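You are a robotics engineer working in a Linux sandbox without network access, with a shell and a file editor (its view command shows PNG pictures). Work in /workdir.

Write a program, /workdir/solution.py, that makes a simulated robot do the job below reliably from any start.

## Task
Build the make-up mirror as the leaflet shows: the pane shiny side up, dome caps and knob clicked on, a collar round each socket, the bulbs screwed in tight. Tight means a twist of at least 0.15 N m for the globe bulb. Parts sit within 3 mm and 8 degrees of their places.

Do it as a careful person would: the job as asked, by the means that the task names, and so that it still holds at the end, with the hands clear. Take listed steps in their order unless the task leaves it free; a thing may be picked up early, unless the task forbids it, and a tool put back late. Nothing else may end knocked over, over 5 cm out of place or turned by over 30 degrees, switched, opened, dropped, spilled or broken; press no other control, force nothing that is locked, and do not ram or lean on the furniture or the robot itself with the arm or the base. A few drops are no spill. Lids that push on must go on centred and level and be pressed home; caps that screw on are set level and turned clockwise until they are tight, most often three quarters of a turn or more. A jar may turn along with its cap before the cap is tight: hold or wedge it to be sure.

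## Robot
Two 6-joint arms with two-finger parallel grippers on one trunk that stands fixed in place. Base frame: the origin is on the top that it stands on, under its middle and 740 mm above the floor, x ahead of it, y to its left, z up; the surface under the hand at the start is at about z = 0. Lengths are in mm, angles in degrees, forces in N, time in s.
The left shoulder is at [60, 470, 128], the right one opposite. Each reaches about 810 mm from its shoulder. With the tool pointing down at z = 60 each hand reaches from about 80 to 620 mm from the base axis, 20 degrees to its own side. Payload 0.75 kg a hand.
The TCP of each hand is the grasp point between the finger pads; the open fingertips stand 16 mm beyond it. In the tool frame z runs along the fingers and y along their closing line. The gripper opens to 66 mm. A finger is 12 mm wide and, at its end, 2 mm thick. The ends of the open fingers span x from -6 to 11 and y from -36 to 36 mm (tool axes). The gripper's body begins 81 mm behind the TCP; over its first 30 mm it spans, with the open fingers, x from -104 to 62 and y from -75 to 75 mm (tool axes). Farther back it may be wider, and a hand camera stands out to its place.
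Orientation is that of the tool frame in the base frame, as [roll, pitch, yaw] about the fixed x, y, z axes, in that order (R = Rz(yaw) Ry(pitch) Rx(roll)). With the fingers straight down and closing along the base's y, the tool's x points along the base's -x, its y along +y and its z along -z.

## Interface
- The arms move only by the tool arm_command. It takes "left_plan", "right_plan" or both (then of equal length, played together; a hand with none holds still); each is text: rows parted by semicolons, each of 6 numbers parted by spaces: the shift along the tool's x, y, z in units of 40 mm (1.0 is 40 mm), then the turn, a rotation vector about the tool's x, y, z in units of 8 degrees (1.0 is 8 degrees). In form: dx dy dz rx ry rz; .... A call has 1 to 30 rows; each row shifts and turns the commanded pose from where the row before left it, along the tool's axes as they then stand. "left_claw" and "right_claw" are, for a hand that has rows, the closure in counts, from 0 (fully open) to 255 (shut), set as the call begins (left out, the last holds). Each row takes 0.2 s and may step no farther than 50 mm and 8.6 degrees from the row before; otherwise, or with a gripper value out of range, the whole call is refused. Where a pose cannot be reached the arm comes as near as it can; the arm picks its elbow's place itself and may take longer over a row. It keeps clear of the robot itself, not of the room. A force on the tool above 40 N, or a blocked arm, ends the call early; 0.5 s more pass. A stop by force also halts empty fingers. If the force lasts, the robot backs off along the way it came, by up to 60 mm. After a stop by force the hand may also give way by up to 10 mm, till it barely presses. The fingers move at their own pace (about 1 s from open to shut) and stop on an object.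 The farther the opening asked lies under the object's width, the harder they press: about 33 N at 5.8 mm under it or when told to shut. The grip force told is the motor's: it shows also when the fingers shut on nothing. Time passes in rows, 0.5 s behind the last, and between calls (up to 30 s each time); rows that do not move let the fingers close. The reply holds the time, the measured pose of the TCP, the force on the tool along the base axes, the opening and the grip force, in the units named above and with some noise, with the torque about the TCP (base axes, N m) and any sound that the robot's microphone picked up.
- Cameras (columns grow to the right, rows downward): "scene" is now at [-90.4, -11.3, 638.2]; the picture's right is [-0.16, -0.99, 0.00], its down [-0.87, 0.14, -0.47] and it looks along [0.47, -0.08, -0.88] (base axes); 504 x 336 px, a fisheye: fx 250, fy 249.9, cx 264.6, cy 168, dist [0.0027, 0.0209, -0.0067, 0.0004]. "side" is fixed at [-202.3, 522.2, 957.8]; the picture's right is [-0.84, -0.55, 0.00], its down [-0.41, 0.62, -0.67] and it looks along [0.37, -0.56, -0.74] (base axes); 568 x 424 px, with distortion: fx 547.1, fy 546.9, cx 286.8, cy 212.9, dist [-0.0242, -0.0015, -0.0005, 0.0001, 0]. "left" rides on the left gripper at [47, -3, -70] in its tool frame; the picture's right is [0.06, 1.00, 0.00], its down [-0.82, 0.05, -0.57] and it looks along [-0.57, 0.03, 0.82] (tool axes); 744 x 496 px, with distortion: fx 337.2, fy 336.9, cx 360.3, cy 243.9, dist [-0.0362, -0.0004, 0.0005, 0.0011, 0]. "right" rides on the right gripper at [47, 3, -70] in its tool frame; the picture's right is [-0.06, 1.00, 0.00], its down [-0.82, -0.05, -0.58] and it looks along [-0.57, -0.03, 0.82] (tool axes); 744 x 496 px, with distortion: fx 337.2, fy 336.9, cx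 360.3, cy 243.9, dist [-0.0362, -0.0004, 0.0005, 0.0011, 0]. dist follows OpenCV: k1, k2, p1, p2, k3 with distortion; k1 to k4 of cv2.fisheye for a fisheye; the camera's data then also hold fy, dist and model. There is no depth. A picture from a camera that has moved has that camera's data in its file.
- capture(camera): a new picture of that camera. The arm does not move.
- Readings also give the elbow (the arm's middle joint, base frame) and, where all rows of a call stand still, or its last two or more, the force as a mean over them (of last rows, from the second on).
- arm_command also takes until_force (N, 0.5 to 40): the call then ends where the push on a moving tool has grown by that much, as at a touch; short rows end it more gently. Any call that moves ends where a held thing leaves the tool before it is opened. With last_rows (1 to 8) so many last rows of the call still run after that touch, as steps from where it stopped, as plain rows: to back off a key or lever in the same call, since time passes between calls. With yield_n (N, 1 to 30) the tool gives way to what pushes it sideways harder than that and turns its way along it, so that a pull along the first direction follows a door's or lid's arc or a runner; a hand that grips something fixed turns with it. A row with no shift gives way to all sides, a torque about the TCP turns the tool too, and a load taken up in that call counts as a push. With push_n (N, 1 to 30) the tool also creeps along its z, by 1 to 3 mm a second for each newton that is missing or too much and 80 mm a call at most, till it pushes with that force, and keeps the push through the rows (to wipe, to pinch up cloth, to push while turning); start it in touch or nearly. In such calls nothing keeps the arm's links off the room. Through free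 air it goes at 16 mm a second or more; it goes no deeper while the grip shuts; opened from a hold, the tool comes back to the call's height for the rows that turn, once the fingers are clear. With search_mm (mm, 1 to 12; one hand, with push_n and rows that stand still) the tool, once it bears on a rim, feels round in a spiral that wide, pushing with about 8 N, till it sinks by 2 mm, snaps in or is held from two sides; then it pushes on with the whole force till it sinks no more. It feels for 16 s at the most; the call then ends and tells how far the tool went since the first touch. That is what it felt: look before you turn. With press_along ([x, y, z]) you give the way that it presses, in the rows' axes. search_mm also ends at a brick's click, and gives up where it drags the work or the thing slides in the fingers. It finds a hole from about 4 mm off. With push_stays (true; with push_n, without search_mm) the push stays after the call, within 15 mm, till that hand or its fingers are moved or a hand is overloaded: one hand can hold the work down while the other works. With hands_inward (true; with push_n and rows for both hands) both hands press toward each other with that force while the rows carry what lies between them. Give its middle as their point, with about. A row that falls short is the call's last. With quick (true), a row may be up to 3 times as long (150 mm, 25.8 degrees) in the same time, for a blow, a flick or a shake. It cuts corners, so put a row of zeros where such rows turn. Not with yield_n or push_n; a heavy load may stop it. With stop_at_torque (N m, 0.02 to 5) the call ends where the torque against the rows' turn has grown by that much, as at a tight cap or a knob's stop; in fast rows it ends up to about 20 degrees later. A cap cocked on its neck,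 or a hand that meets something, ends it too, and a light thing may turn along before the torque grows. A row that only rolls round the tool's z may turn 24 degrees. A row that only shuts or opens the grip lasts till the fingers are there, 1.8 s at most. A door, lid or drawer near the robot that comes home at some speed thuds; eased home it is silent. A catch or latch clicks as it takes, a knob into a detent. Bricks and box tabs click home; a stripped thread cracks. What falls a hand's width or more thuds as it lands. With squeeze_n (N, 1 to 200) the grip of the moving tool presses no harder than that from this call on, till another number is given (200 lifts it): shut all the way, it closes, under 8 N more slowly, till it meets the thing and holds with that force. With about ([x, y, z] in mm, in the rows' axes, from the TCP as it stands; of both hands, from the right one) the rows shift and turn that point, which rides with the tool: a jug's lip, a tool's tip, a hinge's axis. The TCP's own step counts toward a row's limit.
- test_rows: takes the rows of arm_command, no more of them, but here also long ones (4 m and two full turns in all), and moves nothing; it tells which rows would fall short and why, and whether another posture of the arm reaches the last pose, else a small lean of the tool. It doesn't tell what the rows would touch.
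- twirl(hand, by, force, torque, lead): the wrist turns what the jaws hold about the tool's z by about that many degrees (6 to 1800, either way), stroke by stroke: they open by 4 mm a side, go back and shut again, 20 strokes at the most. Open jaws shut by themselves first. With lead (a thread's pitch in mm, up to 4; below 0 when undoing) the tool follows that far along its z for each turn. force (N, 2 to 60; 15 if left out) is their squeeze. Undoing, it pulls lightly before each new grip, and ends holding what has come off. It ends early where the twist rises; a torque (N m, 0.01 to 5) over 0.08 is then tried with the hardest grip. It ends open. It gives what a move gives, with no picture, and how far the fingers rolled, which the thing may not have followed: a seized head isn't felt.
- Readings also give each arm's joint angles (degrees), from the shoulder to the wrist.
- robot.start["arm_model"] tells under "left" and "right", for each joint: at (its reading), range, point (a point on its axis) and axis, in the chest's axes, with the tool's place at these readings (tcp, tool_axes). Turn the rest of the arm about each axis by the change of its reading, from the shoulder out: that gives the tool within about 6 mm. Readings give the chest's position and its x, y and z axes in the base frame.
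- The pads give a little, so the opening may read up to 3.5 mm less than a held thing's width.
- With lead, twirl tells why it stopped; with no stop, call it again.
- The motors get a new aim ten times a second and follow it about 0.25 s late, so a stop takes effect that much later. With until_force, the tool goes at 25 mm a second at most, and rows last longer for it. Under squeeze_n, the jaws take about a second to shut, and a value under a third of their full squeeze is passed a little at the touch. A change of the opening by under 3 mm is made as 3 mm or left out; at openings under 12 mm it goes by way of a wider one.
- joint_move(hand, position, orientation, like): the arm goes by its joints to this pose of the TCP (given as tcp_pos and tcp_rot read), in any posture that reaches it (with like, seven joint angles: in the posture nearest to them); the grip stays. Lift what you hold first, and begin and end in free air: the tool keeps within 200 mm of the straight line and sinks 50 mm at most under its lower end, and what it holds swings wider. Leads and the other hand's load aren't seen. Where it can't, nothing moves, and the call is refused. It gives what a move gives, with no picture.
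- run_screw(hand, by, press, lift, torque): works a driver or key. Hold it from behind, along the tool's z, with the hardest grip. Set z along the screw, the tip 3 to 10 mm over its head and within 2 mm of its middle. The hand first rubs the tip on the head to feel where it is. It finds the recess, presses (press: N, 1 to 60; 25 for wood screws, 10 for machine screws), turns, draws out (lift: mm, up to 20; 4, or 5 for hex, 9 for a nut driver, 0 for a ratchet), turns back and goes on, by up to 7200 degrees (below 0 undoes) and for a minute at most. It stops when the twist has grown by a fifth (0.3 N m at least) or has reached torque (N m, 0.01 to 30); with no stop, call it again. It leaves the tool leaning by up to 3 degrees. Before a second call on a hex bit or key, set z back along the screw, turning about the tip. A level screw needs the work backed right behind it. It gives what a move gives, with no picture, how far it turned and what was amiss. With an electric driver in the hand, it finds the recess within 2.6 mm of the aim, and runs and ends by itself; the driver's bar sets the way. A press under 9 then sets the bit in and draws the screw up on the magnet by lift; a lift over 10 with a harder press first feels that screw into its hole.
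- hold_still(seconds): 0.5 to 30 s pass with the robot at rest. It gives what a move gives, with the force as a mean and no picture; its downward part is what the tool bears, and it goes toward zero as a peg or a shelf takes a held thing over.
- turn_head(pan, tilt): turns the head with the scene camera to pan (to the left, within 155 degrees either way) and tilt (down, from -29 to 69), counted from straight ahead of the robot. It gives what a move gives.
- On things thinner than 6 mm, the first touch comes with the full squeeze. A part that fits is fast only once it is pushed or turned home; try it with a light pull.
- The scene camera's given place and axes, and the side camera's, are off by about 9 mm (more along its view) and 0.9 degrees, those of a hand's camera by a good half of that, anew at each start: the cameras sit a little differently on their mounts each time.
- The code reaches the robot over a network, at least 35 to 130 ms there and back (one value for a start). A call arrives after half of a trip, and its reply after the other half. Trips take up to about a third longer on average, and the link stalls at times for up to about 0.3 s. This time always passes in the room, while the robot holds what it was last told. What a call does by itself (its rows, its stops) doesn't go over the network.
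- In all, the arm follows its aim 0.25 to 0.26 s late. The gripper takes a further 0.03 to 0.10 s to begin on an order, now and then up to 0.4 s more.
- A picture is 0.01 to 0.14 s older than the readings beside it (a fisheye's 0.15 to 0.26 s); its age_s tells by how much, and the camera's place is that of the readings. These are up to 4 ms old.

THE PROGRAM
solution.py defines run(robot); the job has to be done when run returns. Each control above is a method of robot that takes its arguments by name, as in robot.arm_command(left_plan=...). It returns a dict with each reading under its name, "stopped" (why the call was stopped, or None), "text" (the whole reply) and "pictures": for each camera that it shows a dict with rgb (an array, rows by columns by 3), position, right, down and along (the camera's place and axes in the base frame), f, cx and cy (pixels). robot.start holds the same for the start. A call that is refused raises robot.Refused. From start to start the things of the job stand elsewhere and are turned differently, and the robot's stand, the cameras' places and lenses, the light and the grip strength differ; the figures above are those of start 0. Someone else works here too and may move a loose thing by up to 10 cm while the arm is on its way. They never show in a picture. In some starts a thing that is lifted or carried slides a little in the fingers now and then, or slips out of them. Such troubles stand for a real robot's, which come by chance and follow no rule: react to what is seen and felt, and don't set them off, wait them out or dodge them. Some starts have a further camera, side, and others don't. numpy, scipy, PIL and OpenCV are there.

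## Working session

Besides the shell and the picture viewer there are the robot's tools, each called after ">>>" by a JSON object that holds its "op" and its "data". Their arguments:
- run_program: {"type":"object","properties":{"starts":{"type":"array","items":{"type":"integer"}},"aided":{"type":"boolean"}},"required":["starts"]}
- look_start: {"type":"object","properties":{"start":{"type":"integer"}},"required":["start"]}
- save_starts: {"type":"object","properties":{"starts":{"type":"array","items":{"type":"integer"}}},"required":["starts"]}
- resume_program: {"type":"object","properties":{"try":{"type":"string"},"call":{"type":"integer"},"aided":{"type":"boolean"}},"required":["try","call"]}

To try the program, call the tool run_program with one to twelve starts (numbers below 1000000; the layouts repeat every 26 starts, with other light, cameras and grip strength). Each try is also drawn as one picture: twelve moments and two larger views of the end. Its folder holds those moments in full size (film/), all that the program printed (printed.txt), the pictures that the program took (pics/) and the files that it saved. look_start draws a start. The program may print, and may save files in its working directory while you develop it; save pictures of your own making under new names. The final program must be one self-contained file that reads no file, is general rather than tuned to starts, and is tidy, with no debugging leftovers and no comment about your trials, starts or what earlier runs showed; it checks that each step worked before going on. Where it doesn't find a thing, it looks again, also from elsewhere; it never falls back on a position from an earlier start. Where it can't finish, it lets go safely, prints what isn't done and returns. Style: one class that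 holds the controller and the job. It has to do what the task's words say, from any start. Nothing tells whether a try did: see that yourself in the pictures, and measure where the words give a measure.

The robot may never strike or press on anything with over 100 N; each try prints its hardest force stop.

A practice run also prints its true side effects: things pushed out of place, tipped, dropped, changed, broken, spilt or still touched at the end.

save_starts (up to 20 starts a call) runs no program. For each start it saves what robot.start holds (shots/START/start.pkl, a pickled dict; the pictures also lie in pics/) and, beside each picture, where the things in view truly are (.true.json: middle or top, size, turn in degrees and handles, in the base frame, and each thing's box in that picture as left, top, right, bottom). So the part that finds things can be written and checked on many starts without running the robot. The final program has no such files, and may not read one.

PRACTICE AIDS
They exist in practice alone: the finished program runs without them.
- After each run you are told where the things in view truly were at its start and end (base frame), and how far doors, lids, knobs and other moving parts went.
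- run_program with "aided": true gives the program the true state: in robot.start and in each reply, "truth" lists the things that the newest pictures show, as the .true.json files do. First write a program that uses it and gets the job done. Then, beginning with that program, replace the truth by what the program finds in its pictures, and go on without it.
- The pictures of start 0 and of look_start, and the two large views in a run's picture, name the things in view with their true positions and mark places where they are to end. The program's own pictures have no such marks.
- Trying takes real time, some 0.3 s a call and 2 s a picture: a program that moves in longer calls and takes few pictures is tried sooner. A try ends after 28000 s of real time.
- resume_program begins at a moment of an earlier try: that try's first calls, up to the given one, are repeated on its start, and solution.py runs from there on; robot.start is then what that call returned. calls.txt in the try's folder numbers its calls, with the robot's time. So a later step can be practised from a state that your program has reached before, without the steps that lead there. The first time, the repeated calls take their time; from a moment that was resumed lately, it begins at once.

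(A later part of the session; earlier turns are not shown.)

```bash
cd /workdir; cat src/b_vision.py
```

```text
# ---- Pictures ----

def ramp(value, start, end):
    return np.clip((value - start) / (end - start), 0, 1)


def colours(picture):
    """The smoothed picture, its brightness, and how red and how yellow it is."""
    image = cv2.GaussianBlur(picture["rgb"].astype(np.float32), (0, 0), 0.7) + 6
    r, g, b = cv2.split(image)
    return image, (r + g + b) / 3, np.log(r / g), np.log(g / b)


def colour_cast(picture):
    """How far a camera's colours are off, judged by the green table."""
    _, light, red, yellow = colours(picture)
    lit = light > 80
    table = lit & (red < np.percentile(red[lit], 8) + 0.04)
    return float(np.median(red[table])) + 0.145, float(np.median(yellow[table])) - 0.16


def camera_pose(picture):
    u, _, v = np.linalg.svd(np.array([picture["right"], picture["down"], picture["along"]]).T)
    return pose(u @ v, picture["position"])


def make_view(picture, cast, camera):
    """A picture with its lens, its pose and a soft mask for each colour of the job."""
    image, light, red, yellow = colours(picture)
    red, yellow = red - cast[0], yellow - cast[1]
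    pale = ramp(yellow, 0.36, 0.24) * ramp(light, 50, 70)
    green, pink = ramp(red, -0.04, -0.12), ramp(red, 0.14, 0.24) * pale
    known = ((green + pink) * pale)[::4, ::4] > 0.8
    light = light / (np.median((light / (1 + 0.45 * pink))[::4, ::4][known]) if known.sum() > 200 else 140)
    plain = (1 - green) * ramp(red, 0.24, 0.14) * ramp(yellow, 0.6, 0.4)
    masks = dict(green=green, pink=pink, plain=plain, gold=ramp(yellow, 0.4, 0.8) * ramp(red, -0.1, 0.05),
                 wood=ramp(yellow, 0.2, 0.3) * ramp(yellow, 0.8, 0.6) * ramp(red, 0.08, 0.18),
                 white=plain * ramp(light, 0.65, 1.05), bright=np.minimum(light, 2),
                 dark=np.maximum(ramp(light, 0.55, 0.3), ramp(light, 0.85, 0.55) * plain))
    return Record(image=image, masks=masks, pose=camera, hidden=np.zeros(light.shape, np.uint8),
                  focal=np.array([picture["f"], picture["fy"]]), centre=np.array([picture["cx"], picture["cy"]]),
                  lens=np.array(picture["dist"], float), fisheye=picture["model"] == "fisheye")


def pixels(view, points):
    """Where points in the camera's axes are seen."""
    k = view.lens
    if view.fisheye:
        radius = norm(points[..., :2], axis=-1) + 1e-9
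        angle = np.arctan2(radius, points[..., 2])
        bent = angle * np.polyval([k[3], k[2], k[1], k[0], 1], angle ** 2)
        return points[..., :2] * (bent / radius)[..., None] * view.focal + view.centre
    xy = points[..., :2] / np.maximum(points[..., 2:], 1)
    x, y = xy[..., 0], xy[..., 1]
    r2 = np.minimum(x * x + y * y, 4)
    gain = 1 + r2 * (k[0] + r2 * (k[1] + r2 * k[4])) + np.clip(2 * k[2] * y + 2 * k[3] * x, -0.1, 0.1)
    return (xy * gain[..., None] + r2[..., None] * (k[3], k[2])) * view.focal + view.centre


def project(view, points, M=np.eye(4)):
    return pixels(view, carry(inv(view.pose) @ M, points))


def sight(view, pixel):
    """The direction in which a hand camera sees a pixel."""
    K = np.array([[view.focal[0], 0, view.centre[0]], [0, view.focal[1], view.centre[1]], [0, 0, 1]])
    xy = cv2.undistortPoints(np.array([[pixel]], float), K, view.lens).ravel()
    return view.pose[:3, :3] @ unit(np.r_[xy, 1])


def sample(image, at, outside=None):
    at = np.clip(at, -9999, 9999).astype(np.float32)
    border = dict(borderMode=cv2.BORDER_REPLICATE) if outside is None else dict(borderValue=outside)
    return cv2.remap(image, at[..., 0], at[..., 1], cv2.INTER_LINEAR, **border)


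def paint(view, mask, points, margin=0):
    """Fill the outline of a convex body into a mask."""
    seen = carry(inv(view.pose), points)
    seen = seen[seen[:, 2] > 5]
    if len(seen) > 2:
        hull = cv2.convexHull(np.clip(pixels(view, seen), -9999, 9999).round().astype(np.int32))
        cv2.fillConvexPoly(mask, hull, 1)
        if margin:
            cv2.polylines(mask, [hull], True, 1, 2 * margin)


def in_view(view, at):
    return sample(view.hidden, at[None], 1)[0] == 0


def search_from_above(view, image, height, half, yaws, rim=16):
    """The pose of the level rectangle that stands out best in a signed image, and its score (2 at best)."""
    grid = np.stack(np.meshgrid(np.arange(-100, 800, 4.), np.arange(-800, 800, 4.), [height], indexing="ij"), -1)[:, :, 0]
    seen = carry(inv(view.pose), grid)
    above = sample(image * (view.hidden == 0), pixels(view, seen), 0) * (seen[..., 2] > 20)
    reach = np.arange(-(int(norm(half) + rim) // 4 + 2), int(norm(half) + rim) // 4 + 3) * 4.
    offsets = np.stack(np.meshgrid(reach, reach, indexing="ij"), -1)
    best = (-np.inf, None)
    for yaw in yaws:
        beyond = (abs(offsets @ spin(2, yaw)[:2, :2]) - half).max(-1)
        inside, band, around = beyond < 0, (beyond < 0) & (beyond > -rim), (beyond > 0) & (beyond < rim)
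        template = (inside / inside.sum() + band / band.sum()) / 2 - around / around.sum()
        score = cv2.filter2D(above, -1, template.astype(np.float32), borderType=cv2.BORDER_CONSTANT)
        spot = np.unravel_index(score.argmax(), score.shape)
        if score[spot] > best[0]:
            best = (score[spot], pose(spin(2, yaw), grid[spot] * (1, 1, 0)))
    return best[1], best[0]


# ---- Outlines. A trace is (points of a body, points a little along the edge, points off the body, colour). ----

def line_trace(start, end, outward, colour, count=30):
    start, end = np.asarray(start, float), np.asarray(end, float)
    points = start + (np.arange(count)[:, None] + 0.5) / count * (end - start)
    return points, points + 0.1 * unit(end - start), points + 0.1 * np.asarray(outward), colour


def ring_trace(radius, centre, outward, colour, count=24):
    points = ring(radius, centre, count)
    spoke = 0.1 * unit(points - centre)
    return points, points + np.cross((0, 0, 1), spoke), points + outward * spoke, colour


def some(trace, chosen):
    return trace[0][chosen], trace[1][chosen], trace[2][chosen], trace[3]


def hull_traces(view, M, pieces, shades):
    """The silhouette of a body that is made of convex pieces."""
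    seen = [project(view, piece, M) for piece in pieces]
    hulls = [cv2.convexHull(at.astype(np.float32), returnPoints=False)[:, 0] for at in seen]
    traces = []
    for i, (piece, colour) in enumerate(zip(pieces, shades)):
        loop = np.r_[hulls[i], hulls[i][0]]
        length = np.r_[0, np.cumsum(norm(np.diff(seen[i][loop], axis=0), axis=1))] + 1e-9
        stops = np.linspace(0, length[-1], int(np.clip(length[-1] / 2.5, 16, 64)), endpoint=False)
        points, ahead, behind = (np.stack([np.interp((stops + d) % length[-1], length, c) for c in piece[loop].T], 1)
                                 for d in (0, 0.7, -0.7))
        at, free = project(view, points, M), np.ones(len(points), bool)
        for j in set(range(len(pieces))) - {i}:
            corners = seen[j][hulls[j]]
            normal = unit(np.roll(corners, -1, 0) - corners) @ [[0, -1], [1, 0]]
            free &= (at @ normal.T - (corners * normal).sum(1)).max(1) > 0.3
        away = points + 0.1 * unit(points - piece.mean(0))
        traces.append(some((points, points + ahead - behind, away, colour), free))
    return traces


def part_pieces(view, M, kind):
    pieces = [np.vstack([ring(radius, (0, 0, z)) for radius, z in piece]) for piece in kind.outline]
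    if kind is BULB:
        eye = carry(inv(M), view.pose[:3, 3])
        share = min(kind.radius / norm(eye), 0.9)
        facing = spin(2, bearing(eye)) @ spin(1, np.degrees(np.arccos(unit(eye)[2])))
        pieces.insert(0, kind.radius * ring(np.sqrt(1 - share ** 2), (0, 0, share), 48) @ facing.T)
    return pieces


def part_traces(view, M, kind):
    pieces = part_pieces(view, M, kind)
    traces = hull_traces(view, M, pieces, ["white"] * 3 + [None] if kind is BULB else [kind.colour])
    if kind is COLLAR and len(traces[0][0]) > 40:
        eye = carry(inv(M), view.pose[:3, 3])
        near, far = (kind.height, 0) if eye[2] > 0 else (0, kind.height)
        mouth, end = (ring_trace(COLLAR_BORE, np.array([0, 0, z]), -1, "gold", 32) for z in (near, far))
        through = norm((end[0] + (eye - end[0]) * (near - far) / (eye[2] - far))[:, :2], axis=1) < COLLAR_BORE - 1
        traces += [mouth, some(end, through)]
    return traces


def globe_traces(view, M):
    return hull_traces(view, M, part_pieces(view, M, BULB)[:1], ["white"])


def frame_traces(view, M, bare=True):
    """The frame's gold border and sockets, and the standoffs while no pane hides them."""
    eye, traces = carry(inv(M), view.pose[:3, 3]), []
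    for axis, side, (outward, extra) in itertools.product((0, 1), (-1, 1), ((-1, 0), (1, BORDER_WIDTH))):
        across, along = side * np.eye(3)[axis], np.eye(3)[1 - axis] * BOARD_HALF[1 - axis]
        middle = across * (BOARD_HALF[axis] + extra) + (0, 0, BORDER_TOP)
        if (eye - middle) @ across * outward < 0:
            traces.append(line_trace(middle - along, middle + along, across * outward, "gold", 40))
    for socket in SOCKETS:
        top = np.r_[socket, SOCKET_TOP]
        rim = ring_trace(11, top, 1, "white")
        far = ((rim[0] - top) * (eye - rim[0])).sum(1) < 0
        traces += [ring_trace(7.3, top, -1, "bright"), some(rim, far)]
    for stud in STUDS if bare else []:
        standoff = np.vstack([ring(8, np.r_[stud, z]) for z in (BOARD_TOP, STANDOFF_TOP)])
        traces += hull_traces(view, M, [standoff], ["gold"])
    return traces


def pane_traces(view, M):
    """The outline of the pane and of its holes."""
    eye = carry(inv(M), view.pose[:3, 3])
    traces = [ring_trace(4.5, np.r_[hole, PANE_THICKNESS], -1, None, 12) for hole in HOLES]
    for axis, side in itertools.product((0, 1), (-1, 1)):
        across, along = side * np.eye(3)[axis], np.eye(3)[1 - axis] * PANE_HALF[1 - axis]
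        middle = across * PANE_HALF[axis] + (0, 0, PANE_THICKNESS * (eye @ across < PANE_HALF[axis]))
        traces.append(line_trace(middle - along, middle + along, across, "plain"))
    return traces


def find_edges(view, at, normal, colour, reach):
    """Along each normal, the nearest clear edge, by preference one where the colour ends; also whether there is one."""
    steps = np.arange(-reach - 2, reach + 2.01, 0.5)
    line = at[:, None] + normal[:, None] * steps[:, None]
    seen = sample(view.image, line)
    change = norm(seen[:, 5:-3] - seen[:, 3:-5], axis=2)
    steps, score = steps[4:-4], change * (sample(view.hidden, line[:, 4:-4], 1) == 0)
    if colour:
        mask = sample(view.masks[colour], line)
        score = score * np.clip(0.25 + mask[:, :-8] - mask[:, 8:], 0, 1)
    score = score * np.exp(-0.6 * (steps / reach) ** 2)
    row, best = np.arange(len(at)), np.clip(score.argmax(1), 2, len(steps) - 3)
    best = best + np.argmax([change[row, best + d] for d in (-1, 0, 1)], 0) - 1
    before, peak, after = (change[row, best + d] for d in (-1, 0, 1))
    offset = steps[best] + np.clip((before - after) / np.minimum(before - 2 * peak + after, -1e-6), -2, 2) / 4
    return at + normal * offset[:, None], (score.max(1) > 1.5) & (peak >= before) & (peak >= after)


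def fit(view, traces_of, start, spread, reaches, pivot=None):
    """Move a body from `start` until its outline lies on the picture's edges.

    spread: how far it may be off along and about the axes of `pivot` (the base's, at the body, if not given).
    Gives the pose, how many outline points agree, and their share of those in view and of all.
    """
    pivot = pose(at=start[:3, 3]) if pivot is None else pivot
    spread, back, x = np.asarray(spread, float), inv(pivot) @ start, np.zeros(6)
    result = Record(pose=start, count=0, share=0, whole=0)
    for reach in reaches:
        M, matches, total, visible = pivot @ twist(x * spread) @ back, [], 0, 0
        for points, ahead, away, colour in traces_of(view, M):
            if not len(points):
                continue
            at = project(view, points, M)
            free = in_view(view, at) & (carry(inv(view.pose) @ M, points)[:, 2] > 30)
            total, visible = total + len(at), visible + free.sum()
            if free.any():
                normal = unit(project(view, ahead, M) - at) @ [[0, -1], [1, 0]]
                normal *= np.sign((normal * (project(view, away, M) - at)).sum(1))[:, None]
                found, clear = find_edges(view, at[free], normal[free], colour, reach)
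                matches.append((points[free][clear], found[clear], normal[free][clear]))
        if sum(len(match[0]) for match in matches) < 6:
            return Record(pose=start, count=0, share=0, whole=0)
        points, found, normal = (np.concatenate(column) for column in zip(*matches))

        def misfit(y):
            return ((project(view, points, pivot @ twist(y * spread) @ back) - found) * normal).sum(1)

        x = solve(misfit, x, 3, reach / 4)
        count = (abs(misfit(x)) < np.maximum(0.9, 110 / norm(carry(inv(view.pose) @ M, points), axis=1))).sum()
        result = Record(pose=pivot @ twist(x * spread) @ back, count=count, share=count / visible, whole=count / total)
    return result


def overlap(view, M, kind, image):
    """The sum of a signed image over a part's silhouette."""
    hulls = [cv2.convexHull(np.clip(project(view, piece, M), -999, 1999).round().astype(np.int32))
             for piece in part_pieces(view, M, kind)]
    corners = np.vstack(hulls)[:, 0]
    low = np.clip(corners.min(0), 0, np.array(image.shape[::-1]) - 1)
    patch = image[low[1]:max(corners[:, 1].max(), low[1]) + 1, low[0]:max(corners[:, 0].max(), low[0]) + 1]
    mask = np.zeros(patch.shape, np.uint8)
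    for hull in hulls:
        cv2.fillConvexPoly(mask, (hull - low).astype(np.int32), 1)
    return float((patch * mask).sum())


def finger_corners(brightest):
    """The pixels of FINGER_CORNERS, from the brightest that each pixel was in several pictures."""
    large = cv2.resize(brightest, None, fx=3, fy=3, interpolation=cv2.INTER_LINEAR)
    gap = np.median(large[450:900, 960:1260])
    outlines = cv2.findContours((large < (gap + 46) / 2).astype(np.uint8), cv2.RETR_EXTERNAL, cv2.CHAIN_APPROX_NONE)[0]
    fingers = sorted(sorted(outlines, key=cv2.contourArea)[-2:], key=lambda outline: outline[:, 0, 0].mean())
    corners = []
    for outline, inward in zip(fingers, (1, -1)):
        edge = (outline[:, 0] - 1) / 3
        first, second = edge[(edge @ (inward, -1)).argmax()], edge[(edge @ (inward, 0.08)).argmax()]
        a, b, tip = norm(edge - first, axis=1), norm(edge - second, axis=1), norm(first - second)
        lines = []
        for near in (a > 7) & (a < 40) & (b > tip), (a > 3) & (b > 3) & (a + b < tip + 2), (b > 4) & (b < 40) & (a > tip):
            if near.sum() < 5:
                return None
            dx, dy, x, y = cv2.fitLine(edge[near].astype(np.float32), cv2.DIST_HUBER, 0, 0.01, 0.01).ravel()
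            lines.append((dy, -dx, dx * y - dy * x))
        corners += [point[:2] / point[2] for point in (np.cross(lines[0], lines[1]), np.cross(lines[1], lines[2]))]
    return np.array(corners) if len(corners) == 4 else None


def finger_pieces(width):
    """Convex pieces that cover both fingers, in the tool's axes."""
    cuts = [[(x, y + width / 2, z) for x in (low, high) for y in (inner, outer)]
            for z, low, high, inner, outer in FINGER_CUTS]
    return [np.array(a + b) * (1, side, 1) for a, b in zip(cuts, cuts[1:]) for side in (-1, 1)]
```

```bash
cd /workdir; cat src/c_motion.py
```

```text
class MirrorBuilder:
    """The controller and the job. A step that goes wrong raises RuntimeError, and is then tried anew."""

    def __init__(self, robot):
        self.robot = robot
        self.casts = {}
        self.frame = self.leaflet = self.rack = self.pane = self.rest = None
        self.pane_fitted = False
        self.loose, self.fitted = [], []
        self.snapped = False
        self.unrest, self.dice = 0, np.random.default_rng(0)  # after troubles, plans are varied at random
        self.left, self.right = self.arms = [self.new_arm("left", 1), self.new_arm("right", -1)]
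        self.read(robot.start)
        for arm in self.arms:
            camera = camera_pose(robot.start["pictures"][arm.name])
            arm.mount = arm.read_mount = inv(arm.shoulder @ forward(arm.q)[0]) @ camera

    # ---- Arms ----

    @staticmethod
    def new_arm(name, side):
        """base, offset and mount are the true shoulder, joint zeros and camera, once calibrated."""
        shoulder = shift(60, 470 * side, 128)
        return Record(name=name, side=side, shoulder=shoulder, base=shoulder, offset=np.zeros(6), mount=None,
                      read_mount=None, q=None, sense=np.zeros(6), width=OPEN_WIDTH, held=None,
                      range=JOINT_RANGE if side > 0 else np.sort(JOINT_RANGE * MIRRORED, axis=0),
                      home=np.array([12 * side, -12, 82, 0, 105, 0.]))

    def read(self, reply):
        for arm in self.arms:
            roll, pitch, yaw = reply[arm.name + "_tcp_rot"]
            tool = pose(spin(2, yaw) @ spin(1, pitch) @ spin(0, roll), reply[arm.name + "_tcp_pos"])
            q = backward(inv(arm.shoulder) @ tool)
            if not np.isfinite(q).all():
                q = np.delete(reply[arm.name + "_joint angles"], 2) * (MIRRORED if arm.side > 0 else 1)
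            arm.q, arm.width = q, reply[arm.name + "_gripper_width"]
        self.snapped |= "snap" in str(reply.get("heard"))
        return reply

    def other(self, arm):
        return self.right if arm is self.left else self.left

    @staticmethod
    def tool(arm, q=None):
        """Where the tool truly is, now or at the joint readings q."""
        return arm.base @ forward((arm.q if q is None else q) + arm.offset)[0]

    @staticmethod
    def joints(arm, tool):
        """The joint readings at which the tool truly has these poses; NaN where it cannot."""
        true = backward(inv(arm.base) @ tool)
        q = true - arm.offset
        allowed = ((q > arm.range[0]) & (q < arm.range[1])).all(-1) & (true[..., 2] > STRAIGHTEST_ELBOW)
        return np.where(allowed[..., None], q, np.nan)

    def command(self, arm, rows, width=None, **options):
        for first in range(0, len(rows), 30):
            options[arm.name + "_plan"] = "; ".join(" ".join("%.5f" % v for v in row) for row in rows[first:first + 30])
            if width is not None:
                options[arm.name + "_claw"] = int(round(255 * (1 - np.clip(width / OPEN_WIDTH, 0, 1))))
            reply = self.read(self.robot.arm_command(**options))
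            if reply["stopped"]:
                break
        return reply

    def drive(self, arm, goals, width=None, pace=1.0):
        """Move through these joint angles, with the command leading the joints by their lag."""
        corners = np.vstack([arm.q, goals])
        path = np.vstack([np.linspace(a, b, int(abs(b - a).max()) + 2)[:-1] for a, b in zip(corners, corners[1:])]
                         + [corners[-1]])
        tools = forward(path)[0]
        steps = untwist(inv(tools[:-1]) @ tools[1:])
        length = np.r_[0, np.cumsum(np.maximum(norm(steps[:, :3], axis=1) / 45, norm(steps[:, 3:], axis=1) / 8) + 1e-9)]
        count = int(length[-1] / pace + 1.9)
        share = np.cumsum(np.r_[0.5, np.ones(count - 2), 0.4] if count > 1 else [1])
        stops = np.stack([np.interp(share / share[-1] * length[-1], length, joint) for joint in path.T], 1)
        commands, last = [arm.q + joint_lag(arm.q, arm.sense)], arm.q
        for q in stops:
            moving = abs(q - last) > 0.04
            arm.sense, last = np.where(moving, np.sign(q - last), arm.sense), np.where(moving, q, last)
            commands.append(q + joint_lag(q, arm.sense))
        reply = self.command(arm, rows_between(forward(commands + commands[-1:] * 2)[0]), width)
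        if reply["stopped"]:
            raise RuntimeError("the %s arm was stopped: %s" % (arm.name, reply["stopped"]))
        return reply

    def line(self, arm, start, end):
        """Joint angles along the straight way between two poses of the tool."""
        step = untwist(inv(start) @ end)
        count = int(max(norm(step[:3]) / 8, norm(step[3:]) / 3)) + 1
        return self.joints(arm, np.array([start @ twist(step * (i + 1) / count) for i in range(count)]))

    def glide(self, arm, goal, width=None, pace=0.5):
        way = self.line(arm, self.tool(arm), goal)
        if np.isnan(way[-1]).any():
            raise RuntimeError("the %s arm cannot reach its goal" % arm.name)
        return self.drive(arm, way[~np.isnan(way).any(1)], width, pace)

    def settle(self, arm, goal, point, within, depth=None):
        """Glide to a pose, and correct until the tool's `point` is that near its place, across and in height."""
        for _ in range(6):
            self.glide(arm, goal)
            off = carry(self.tool(arm), point) - carry(goal, point)
            if norm(off[:2]) < within and abs(off[2]) < (depth or within):
                return
        if norm(off) > within + 3:
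            raise RuntimeError("the %s arm stays %.0f mm off its goal" % (arm.name, norm(off)))

    def rise(self, arm, height, width=None):
        """Go straight up, as far as the arm can."""
        way = self.line(arm, self.tool(arm), lifted(self.tool(arm), height))
        way = way[~np.isnan(way).any(1)]
        self.drive(arm, way if len(way) else arm.q - (0, height / 9, 0, 0, 0, 0), width, 0.5)

    def set_fingers(self, arm, width, **options):
        return self.command(arm, np.zeros((1, 6)), width, **options)

    def press(self, arm, force, rows, **options):
        """Creep straight down until the tool pushes with this force."""
        down = [float(v) for v in -self.tool(arm)[2, :3]]
        return self.command(arm, np.zeros((rows, 6)), push_n=force, press_along=down, **options)

    def load_pose(self, arm):
        return self.tool(arm) @ arm.held.grip

    # ---- Keeping clear ----

    def arm_blocks(self, arm):
        """The hand and the forearm as obstacles to the other arm."""
        tool, elbow, wrist = forward(arm.q + arm.offset)
        balls = [(carry(tool, (0, 0, -25)), 50), (carry(tool, (-20, 0, -105)), 90), (wrist, 55), ((wrist + elbow) / 2, 70)]
        return [block(pose(at=at), (0, 0), at[2] + radius, radius, at[2] - radius)
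                for point, radius in balls for at in [carry(arm.base, point)]]

    def base_blocks(self):
        return [post(arm.base[:2, 3], radius, top) for arm in self.arms for radius, top in ((108, 22), (80, 170))]

    def mast_blocks(self):
        foot = (self.left.base[:2, 3] + self.right.base[:2, 3]) / 2 - (60, 0)
        return [post(foot, 55, 45), post(foot, 38, 700, lean=-0.08)]

    def rack_blocks(self):
        return [] if self.rack is None else [block(self.rack, RACK_HALF, RACK_TOP)]

    def furniture(self):
        blocks = self.base_blocks() + self.mast_blocks() + self.rack_blocks() + [block(shift(850, 0, 0), (60, 2000), 2000)]
        if self.leaflet is not None:
            blocks.append(block(self.leaflet @ shift(36, 0, 0), (40, LEAFLET_HALF_WIDTH), LEAFLET_TOP, 6, lean=LEAFLET_LEAN))
        if self.rest is not None:
            blocks.append(block(self.rest, (45, 45), REST_TOP))
        return blocks

    def pane_blocks(self):
        if self.pane is None:
            return []
        heights = carry(self.pane, np.c_[HOLES * 1.3, np.zeros(4)])[:, 2]
        return [block(self.pane, PANE_HALF, heights.max() + PANE_THICKNESS, bottom=heights.min())]

    def frame_blocks(self):
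        if self.frame is None:
            return []
        blocks = [block(self.frame, FRAME_HALF, BOARD_TOP)]
        for axis, side in itertools.product((0, 1), (-1, 1)):
            across = np.eye(2)[axis]
            middle = pose(at=np.r_[side * across * (FRAME_HALF - 6), 0])
            blocks.append(block(self.frame @ middle, np.where(across, 6, FRAME_HALF), BORDER_TOP))
        for places, radius, top in (SOCKETS, 11, SOCKET_TOP), (STUDS, 8, STANDOFF_TOP), (STUDS, 3.5, PIN_TOP), ([SHAFT], 3, SHAFT_TOP):
            blocks += [post(self.on_frame(place), radius, top) for place in places]
        return blocks

    def on_frame(self, place, height=0):
        return carry(self.frame, np.r_[place, height])

    def seat_pose(self, part):
        return self.frame @ shift(*part.kind.seats[part.seat], part.height)

    def obstacles(self, skip=None):
        blocks = self.furniture() + self.frame_blocks() + ([] if skip == "pane" else self.pane_blocks())
        for part in self.loose:
            blocks += [] if part is skip else part_blocks(part.kind, part.pose)
        for part in self.fitted:
            blocks += [] if part is skip else part_blocks(part.kind, self.seat_pose(part))
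        return blocks

    @staticmethod
    def load_balls(held):
        """Balls that cover a held thing, in the tool's axes."""
        if held is None:
            return np.zeros((0, 4))
        if held.kind is BULB:
            balls = np.array([(0, 0, 0, 22.5), (0, 0, -32, 14), (0, 0, -51, 7)])
        elif held.kind is None:
            balls = np.array([(x, y, 2.5, 6) for x in np.linspace(-82, 82, 7) for y in np.linspace(-87, 87, 7)])
        else:
            balls = np.array([(0, 0, held.kind.height / 2, held.kind.radius + 1)])
        return np.c_[carry(held.grip, balls[:, :3]), balls[:, 3]]

    def gaps(self, arm, q, blocks, width, load=None):
        """For each set of joint angles, the room around each ball of the gripper, its load and the forearm."""
        q = np.atleast_2d(q)
        tool, elbow, wrist = forward(q + arm.offset)
        balls = np.vstack([gripper_balls(width), self.load_balls(load)])
        forearm = np.stack([elbow + share * (wrist - elbow) for share in (0, 0.3, 0.55, 0.8)], 1)
        points = carry(arm.base, np.concatenate([carry(tool, balls[:, :3]), forearm], 1))
        room = np.concatenate([distance_to(blocks, points[i:i + 64]) for i in range(0, len(points), 64)])
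        read = carry(arm.shoulder @ forward(q)[0], gripper_balls(width)[:, :3])
        room[:, :read.shape[1]] = np.minimum(room[:, :read.shape[1]], distance_to(KEEP_OUT, read))
        return np.minimum(room, points[..., 2]) - np.r_[balls[:, 3], [36] * 4]

    def crowding(self, arm, q, blocks, width):
        """A cost for coming near things: infinite where the arm cannot go or would touch something."""
        cost, reached = np.full(len(q), np.inf), ~np.isnan(q).any(1)
        if reached.any():
            gaps = self.gaps(arm, q[reached], blocks, width)
            radius = np.r_[gripper_balls(width)[:, 3], [36] * 4]
            least, ample = np.where(radius > 13, 2.5, 0), np.minimum(1.5 * radius, 22)
            near = (np.maximum(1 - gaps / ample, 0) ** 2).sum(1)
            cost[reached] = np.where((gaps > least).all(1), near, np.inf)
        return cost

    @staticmethod
    def effort(start, q):
        """Roughly the seconds that a move takes."""
        return np.nan_to_num(norm((q - start) * (1.6, 1.6, 1.3, 1, 1, 1), axis=-1) / 40, nan=np.inf)

    def travel(self, arm, goal, width=None, pace=1.0):
        """Go to joint angles in free air, arching over whatever is in the way."""
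        blocks, start = self.obstacles() + self.arm_blocks(self.other(arm)), arm.q
        spread = max(arm.width, width or 0)
        raises = [np.array(step, float) for step in [(0, 0, 0, 0, 0, 0), (0, -8, 0, 0, 0, 0), (0, -18, 0, 0, 0, 0),
                                                     (0, -14, -14, 0, 0, 0), (0, -35, 15, 0, 0, 0)]]
        routes = [[start + a, goal + b] for a in raises for b in raises]
        routes += [[start + a, np.r_[start[0], arm.home[1:5], start[5]], np.r_[goal[0], arm.home[1:5], goal[5]], goal + b]
                   for a in raises[:3] for b in raises[:3]]
        routes = [np.vstack([start, np.clip(route, *arm.range), goal]) for route in routes]
        ends = self.gaps(arm, [start, goal], blocks, spread, arm.held).min(1)
        best = (-np.inf, None)
        for route in sorted(routes, key=lambda route: self.effort(route[:-1], route[1:]).sum()):
            path = np.vstack([np.linspace(a, b, int(abs(b - a).max() / 2) + 2) for a, b in zip(route, route[1:])])
            away = self.effort(start, path), self.effort(goal, path)
            wanted = np.minimum(22, np.minimum(ends[0] - 1 + 15 * away[0], ends[1] - 1 + 15 * away[1]))
            spare = (self.gaps(arm, path, blocks, spread, arm.held).min(1) - wanted).min()
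            if spare > best[0]:
                best = (spare, route)
            if spare >= 0:
                break
        if best[0] < -12:
            raise RuntimeError("the %s arm finds no free way" % arm.name)
        self.drive(arm, best[1][1:], width, pace)
        if norm((self.tool(arm) - self.tool(arm, goal))[:3, 3]) > 25:
            raise RuntimeError("the %s arm fell short of its goal" % arm.name)

    def park(self, arm):
        if abs(arm.q - arm.home)[:5].max() > 5:
            self.travel(arm, np.r_[arm.home[:5], arm.q[5]])
```

```bash
cd /workdir; cat src/d_seeing.py
```

```text
    # ---- Looking ----

    def capture(self, camera):
        picture = self.robot.capture(camera=camera)["pictures"][camera]
        if camera not in self.casts:
            self.casts[camera] = colour_cast(picture)
        return make_view(picture, self.casts[camera], camera_pose(picture))

    def look(self, arm, margin=2):
        """A view from a hand's camera at its true pose, with the fingers marked as hiding what lies behind."""
        view = self.capture(arm.name)
        view.q = backward(inv(arm.shoulder) @ view.pose @ inv(arm.read_mount))
        view.tool = self.tool(arm, view.q)
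        view.pose = view.tool @ arm.mount
        for piece in finger_pieces(arm.width):
            paint(view, view.hidden, carry(view.tool, piece), margin)
        return view

    @staticmethod
    def hiding(view, bodies, margin=2):
        """The same view, with these bodies hiding what lies behind them too."""
        masked = Record(**vars(view))
        masked.hidden = view.hidden.copy()
        for points in bodies:
            paint(view, masked.hidden, points, margin)
        return masked

    def view_options(self, arm, point, distances, downward):
        """Free joint angles at which the camera sees a point, clear of the fingers, about this steeply."""
        aim = spin(0, 20) @ (0, 0, 1)
        options = [tool_poses(point, carry(arm.mount, aim * distance), np.arange(0, 360, 15), 75 - np.array(downward))[0]
                   for distance in distances]
        q = self.joints(arm, np.concatenate(options))
        q = q[~np.isnan(q).any(1)]
        blocks = self.obstacles() + self.arm_blocks(self.other(arm))
        return q[self.gaps(arm, q, blocks, OPEN_WIDTH, arm.held).min(1) > 30] if len(q) else q

    def look_at(self, arm, point, distance, downward=(90, 80, 70, 60, 50, 40), turn=None):
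        """Look at a point as steeply as the arm can, with the wrist about as it is or turned to `turn`."""
        near = arm.q if turn is None else np.r_[arm.q[:5], turn]
        for angle in downward:
            q = self.view_options(arm, point, [distance], [angle])
            if len(q):
                self.travel(arm, q[self.effort(near, q).argmin()], OPEN_WIDTH if arm.held is None else None)
                return self.look(arm)
        raise RuntimeError("the %s camera cannot be brought to look at %s" % (arm.name, np.round(point)))

    def find_frame(self, view):
        """Search a scene view for the frame; the standoffs, or its last pose, tell which way round it lies."""
        found, score = search_from_above(view, view.masks["pink"], BOARD_TOP, BOARD_HALF, range(-90, 90, 3))
        if score < 0.35:
            return None
        ways = [found, found @ pose(spin(2, 180))]
        if self.frame is not None:
            return max(ways, key=lambda M: M[:3, 0] @ self.frame[:3, 0])
        ways = [fit(view, lambda v, M: frame_traces(v, M, False), M, (10, 10, 0, 0, 0, 3), (4, 3, 2)).pose for M in ways]
        dots = np.vstack([ring(4, np.r_[stud, 42], 6) for stud in STUDS])
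        return min(ways, key=lambda M: sample(view.masks["pink"], project(view, dots, M)[None]).mean())

    def find_large_things(self):
        """Find the frame, the leaflet, the rack and the pane with the scene camera."""
        for pan, tilt in (0, 58), (-25, 55), (25, 55), (0, 45), (0, 68):
            self.read(self.robot.turn_head(pan=pan, tilt=tilt))
            view = self.capture("scene")
            frame = self.find_frame(view)
            if frame is not None:
                break
        else:
            raise RuntimeError("the frame is not to be seen")
        self.frame = frame
        view = self.hiding(view, map(block_points, self.frame_blocks()[:1] + self.base_blocks()), 1)
        other = 1 - 2 * view.masks["green"]
        self.leaflet = self.find_leaflet(view, other)
        view = self.hiding(view, [carry(self.leaflet, self.leaflet_face(np.array([-1, 1]), np.array([0, LEAFLET_TOP])))], 1)
        rack, score = search_from_above(view, view.masks["wood"] - view.masks["green"], RACK_TOP, RACK_HALF, range(-90, 90, 5))
        self.rack = rack if score > 0.7 else None
        if not self.pane_fitted:
            view = self.hiding(view, map(block_points, self.rack_blocks()), 1)
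            top = REST_TOP + PANE_THICKNESS
            pane, score = search_from_above(view, other, top, PANE_HALF, range(-90, 90, 4))
            self.pane = lifted(pane, REST_TOP) if score > 0.8 else None
            self.rest = self.pane

    @staticmethod
    def leaflet_face(across, heights):
        return np.array([(z * LEAFLET_LEAN, y * LEAFLET_HALF_WIDTH, z) for y in across for z in heights])

    def find_leaflet(self, view, other):
        """The pose of the leaflet's foot: a leaning sheet with the table beside it and in front of it."""
        other = cv2.GaussianBlur(other * (view.hidden == 0), (0, 0), 1)
        heights = np.array([15, 40, 65, 90])
        inside = np.vstack([self.leaflet_face([-0.95, 0.95], heights), self.leaflet_face(np.linspace(-0.9, 0.9, 8), [15])])
        outside = np.vstack([self.leaflet_face([-1.05, 1.05], heights), self.leaflet_face(np.linspace(-0.9, 0.9, 8), [-4])])
        x, y, yaw = (a.ravel() for a in np.meshgrid(np.arange(400, 680, 7), np.arange(-400, 400, 7), np.arange(-8, 9, 4)))
        poses = pose(spin(2, yaw), np.c_[x, y, 0 * x])
        score = (sample(other, project(view, inside, poses)) - sample(other, project(view, outside, poses))).mean(1)
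        return poses[score.argmax()]

    # ---- Calibration ----

    def calibrate(self, arm):
        """Fit the arm's shoulder, joint zeros and camera mount to pictures of the frame and of its own fingertips."""
        middle = self.on_frame((0, 0), BOARD_TOP)
        options = self.view_options(arm, middle, (290, 350, 410), range(50, 100, 8))
        options = options[self.tool(arm, options)[:, 2, 3] > 170]
        chosen = [options[self.effort(arm.q, options).argmin()]]
        while len(chosen) < 12:
            apart = norm((options[:, None] - np.array(chosen)) * (3, 2.5, 2, 1, 1.2, 0.5), axis=2)
            chosen.append(options[apart.min(1).argmax()])
        first = sorted(chosen[:6], key=lambda q: q[5] * np.sign(np.mean(np.array(chosen[:6])[:, 5]) - arm.q[5]))
        shots, brightest = [], 0
        for q in first + chosen[6:]:
            try:
                self.travel(arm, q, OPEN_WIDTH)
            except RuntimeError as trouble:
                print(trouble)
            view = self.look(arm, margin=30)
            brightest = np.maximum(brightest, view.image.mean(2))
            rough = search_from_above(view, view.masks["pink"] - view.masks["green"], BOARD_TOP, BOARD_HALF,
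                                      bearing(self.frame[:3, 0]) + np.arange(-9, 10, 3))[0]
            tries = [fit(view, frame_traces, start, (30, 30, 30, 6, 6, 6), (24, 16, 10, 6, 4, 2, 2))
                     for start in (rough, self.frame)]
            seen = max(tries, key=lambda result: result.count)
            if seen.count > 150 and seen.share > 0.75:
                shots.append((view.q, self.frame @ inv(seen.pose) @ view.pose))
                corners = finger_corners(brightest) if len(shots) >= 6 else None
                if self.adjust(arm, shots, view, corners) and corners is not None:
                    return
        raise RuntimeError("the %s arm could not be calibrated" % arm.name)

    def adjust(self, arm, shots, view, corners):
        """Set the arm's model from (joint readings, true camera pose) pairs; true if it explains them."""
        q, cameras = (np.array(column) for column in zip(*shots))
        spread = np.array([12, 12, 3, 1, 1, 1.5] + [3] * 5 + [3, 3, 5, 0.5, 0.5, 0.5])

        def misfit(x):
            x = x * spread
            arm.base, arm.offset, arm.mount = arm.shoulder @ twist(x[:6]), np.r_[0, x[6:11]], arm.read_mount @ twist(x[11:])
            off = untwist(inv(self.tool(arm, q)) @ cameras @ inv(arm.mount)) * (2.5, 2.5, 2.5, 14, 14, 14)
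            tips = [] if corners is None else 2 * (pixels(view, carry(inv(arm.mount), FINGER_CORNERS)) - corners)
            return np.r_[off.ravel(), np.ravel(tips)]

        off = misfit(solve(misfit, solve(misfit, np.zeros(len(spread)), 3), 4, scale=3))
        explained = abs(off[:6 * len(q)]).reshape(-1, 6).max(1) < 4
        return explained.sum() >= max(6, len(q) - 2) and abs(off[6 * len(q):]).max(initial=0) < 6

    # ---- Finding the loose parts ----

    def observe(self, view):
        """Bring the list of loose parts up to date with what a hand camera's view shows."""
        pale = [block_points(obstacle) for obstacle in self.pane_blocks()]
        pale.append(carry(self.leaflet, self.leaflet_face([-1, 1], [0, 80, 160, LEAFLET_TOP])))
        pale += [carry(M, piece) for part in self.fitted if part.kind is BULB
                 for M in [self.seat_pose(part)] for piece in part_pieces(view, M, BULB)]
        wide = self.hiding(view, pale)
        large = self.frame_blocks() + self.rack_blocks() + self.base_blocks() + self.mast_blocks()
        narrow = self.hiding(wide, map(block_points, large))
        found = self.spot_bulbs(wide)
        narrow = self.hiding(narrow, [carry(bulb.pose, piece) for bulb in found for piece in part_pieces(view, bulb.pose, BULB)], 0)
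        found += self.spot_small_parts(narrow)
        for part in list(self.loose):
            middle = project(view, ring(part.kind.radius * 0.75, (0, 0, 0 if part.kind is BULB else part.kind.height), 12), part.pose)
            exposed = in_view(wide if part.kind is BULB else narrow, middle).all() and self.range_of(view, part.pose) < 450
            if exposed and sample(view.masks[part.kind.colour], middle[None]).mean() < 0.1:
                self.forget(part)
        for new in found:
            new.doubt = self.range_of(view, new.pose) / new.whole ** 2
            same = [part for part in self.loose if norm(part.pose[:2, 3] - new.pose[:2, 3]) < new.kind.radius + 12]
            if all(new.doubt < max(part.doubt, 400) for part in same):
                self.loose = [part for part in self.loose if all(part is not old for old in same)] + [new]

    @staticmethod
    def range_of(view, M):
        return norm(M[:3, 3] - view.pose[:3, 3])

    @staticmethod
    def on_level(view, pixel, height):
        """The point of the table's airspace at this height that a pixel shows, or None."""
        ray = sight(view, pixel)
        point = view.pose[:3, 3] + ray * (height - view.pose[2, 3]) / min(ray[2], -1e-6)
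        return point if ray[2] < -0.45 and -90 < point[0] < 780 and abs(point[1]) < 820 else None

    def spot_small_parts(self, view):
        found = []
        for kind in CAP, KNOB, COLLAR:
            mask = ((view.masks[kind.colour] > 0.5) & (view.hidden == 0)).astype(np.uint8)
            mask = cv2.morphologyEx(mask, cv2.MORPH_OPEN, np.ones((3, 3), np.uint8))
            for outline in cv2.findContours(mask, cv2.RETR_EXTERNAL, cv2.CHAIN_APPROX_SIMPLE)[0]:
                blob = cv2.moments(cv2.convexHull(outline))
                if blob["m00"] < 50:
                    continue
                point = self.on_level(view, (blob["m10"] / blob["m00"], blob["m01"] / blob["m00"]), kind.height / 2)
                if point is None:
                    continue
                M = shift(point[0], point[1], 0)
                area = cv2.contourArea(cv2.convexHull(project(view, part_pieces(view, M, kind)[0], M).astype(np.float32)))
                if 0.5 < blob["m00"] / area < 1.5:
                    seen = self.fit_part(view, kind, M, (6, 6, 1, 0, 0, 0))
                    if seen.share > 0.7 and seen.whole > 0.5:
                        found.append(seen)
        return found

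    def fit_part(self, view, kind, start, spread, pivot=None):
        reach = np.clip(1400 / self.range_of(view, start), 3, 12)
        seen = fit(view, lambda v, M: part_traces(v, M, kind), start, spread, (reach, reach * 0.6, 3, 2), pivot)
        seen.kind = kind
        return seen

    def spot_bulbs(self, view):
        white = ((view.masks["white"] > 0.5) & (view.hidden == 0)).astype(np.uint8)
        depth = cv2.distanceTransform(np.pad(white, 1), cv2.DIST_L2, 5)[1:-1, 1:-1]
        peaks = (depth > 7) & (depth >= cv2.dilate(depth, np.ones((15, 15), np.uint8)))
        found = []
        for row, column in sorted(zip(*np.nonzero(peaks)), key=lambda peak: -depth[peak]):
            globes = []
            for height in BULB.radius, RACK_TOP + 42:
                point = self.on_level(view, (column, row), height)
                if point is None or any(norm(point - bulb.pose[:3, 3]) < 35 for bulb in found):
                    continue
                size = BULB.radius * view.focal[0] / carry(inv(view.pose), point)[2]
                if 0.7 < depth[row, column] / size < 1.25:
                    globes.append(fit(view, globe_traces, pose(at=point), (10, 10, 10, 0, 0, 0), (size / 3 + 2, size / 6 + 2, 3, 2)))
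            globe = max(globes, key=lambda result: result.count, default=None)
            if globe is not None and globe.share > 0.5 and globe.whole > 0.4:
                seen = self.fit_bulb(view, globe.pose[:3, 3])
                if seen.share > 0.6 and seen.whole > 0.45 and all(norm((seen.pose - bulb.pose)[:3, 3]) > 35 for bulb in found):
                    found.append(seen)
        return found

    def fit_bulb(self, view, middle):
        """Fit a bulb about a globe: it stands in the rack, lies on the table or leans on something."""
        bulb = np.maximum(2 * view.masks["white"] - 1, -view.masks["green"] - 0.2) * (view.hidden == 0)
        ray = unit(middle - view.pose[:3, 3])
        tries = []
        for height, lean in (RACK_TOP + 42, 0), (BULB.radius, LYING_LEAN), (BULB.radius, 100):
            point = middle + ray * (height - middle[2]) / ray[2]
            if norm(point - middle) < 0.1 * norm(middle - view.pose[:3, 3]) + 5:
                ways = [pose(spin(2, yaw) @ spin(1, lean), point) for yaw in range(0, 360 if lean else 1, 15)]
                start = max(ways, key=lambda M: overlap(view, M, BULB, bulb))
                ways = [pose(spin(2, yaw) @ start[:3, :3], point) for yaw in (0, -5, 5)]
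                start = max(ways, key=lambda M: overlap(view, M, BULB, bulb))
                tries.append(self.fit_part(view, BULB, start, (4, 4, 2, 12, 4, 0), start))
                tries[-1].count *= 0.93 if lean > 90 else 1
        return max(tries, key=lambda seen: seen.count, default=Record(share=0))

    def missing(self):
        """The kinds of which fewer are known than the mirror needs."""
        known = self.loose + self.fitted + [arm.held for arm in self.arms if arm.held]
        return [kind for kind in KINDS if sum(part.kind is kind for part in known) < len(kind.seats)]

    def survey(self, arm, again=False):
        """Look over this arm's half of the table, until all parts are known; `again` looks from other sides."""
        spots = [(620, 330), (450, 450), (270, 520), (230, 250), (60, 200), (150, -40), (520, 60), (80, 640)]
        for x, y in spots:
            if not self.missing():
                return
            try:
                self.observe(self.look_at(arm, np.array([x, y * arm.side, 0]), 330 if again else 400,
                                          turn=120 * arm.side if again else None))
            except RuntimeError as trouble:
                print(trouble)
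```

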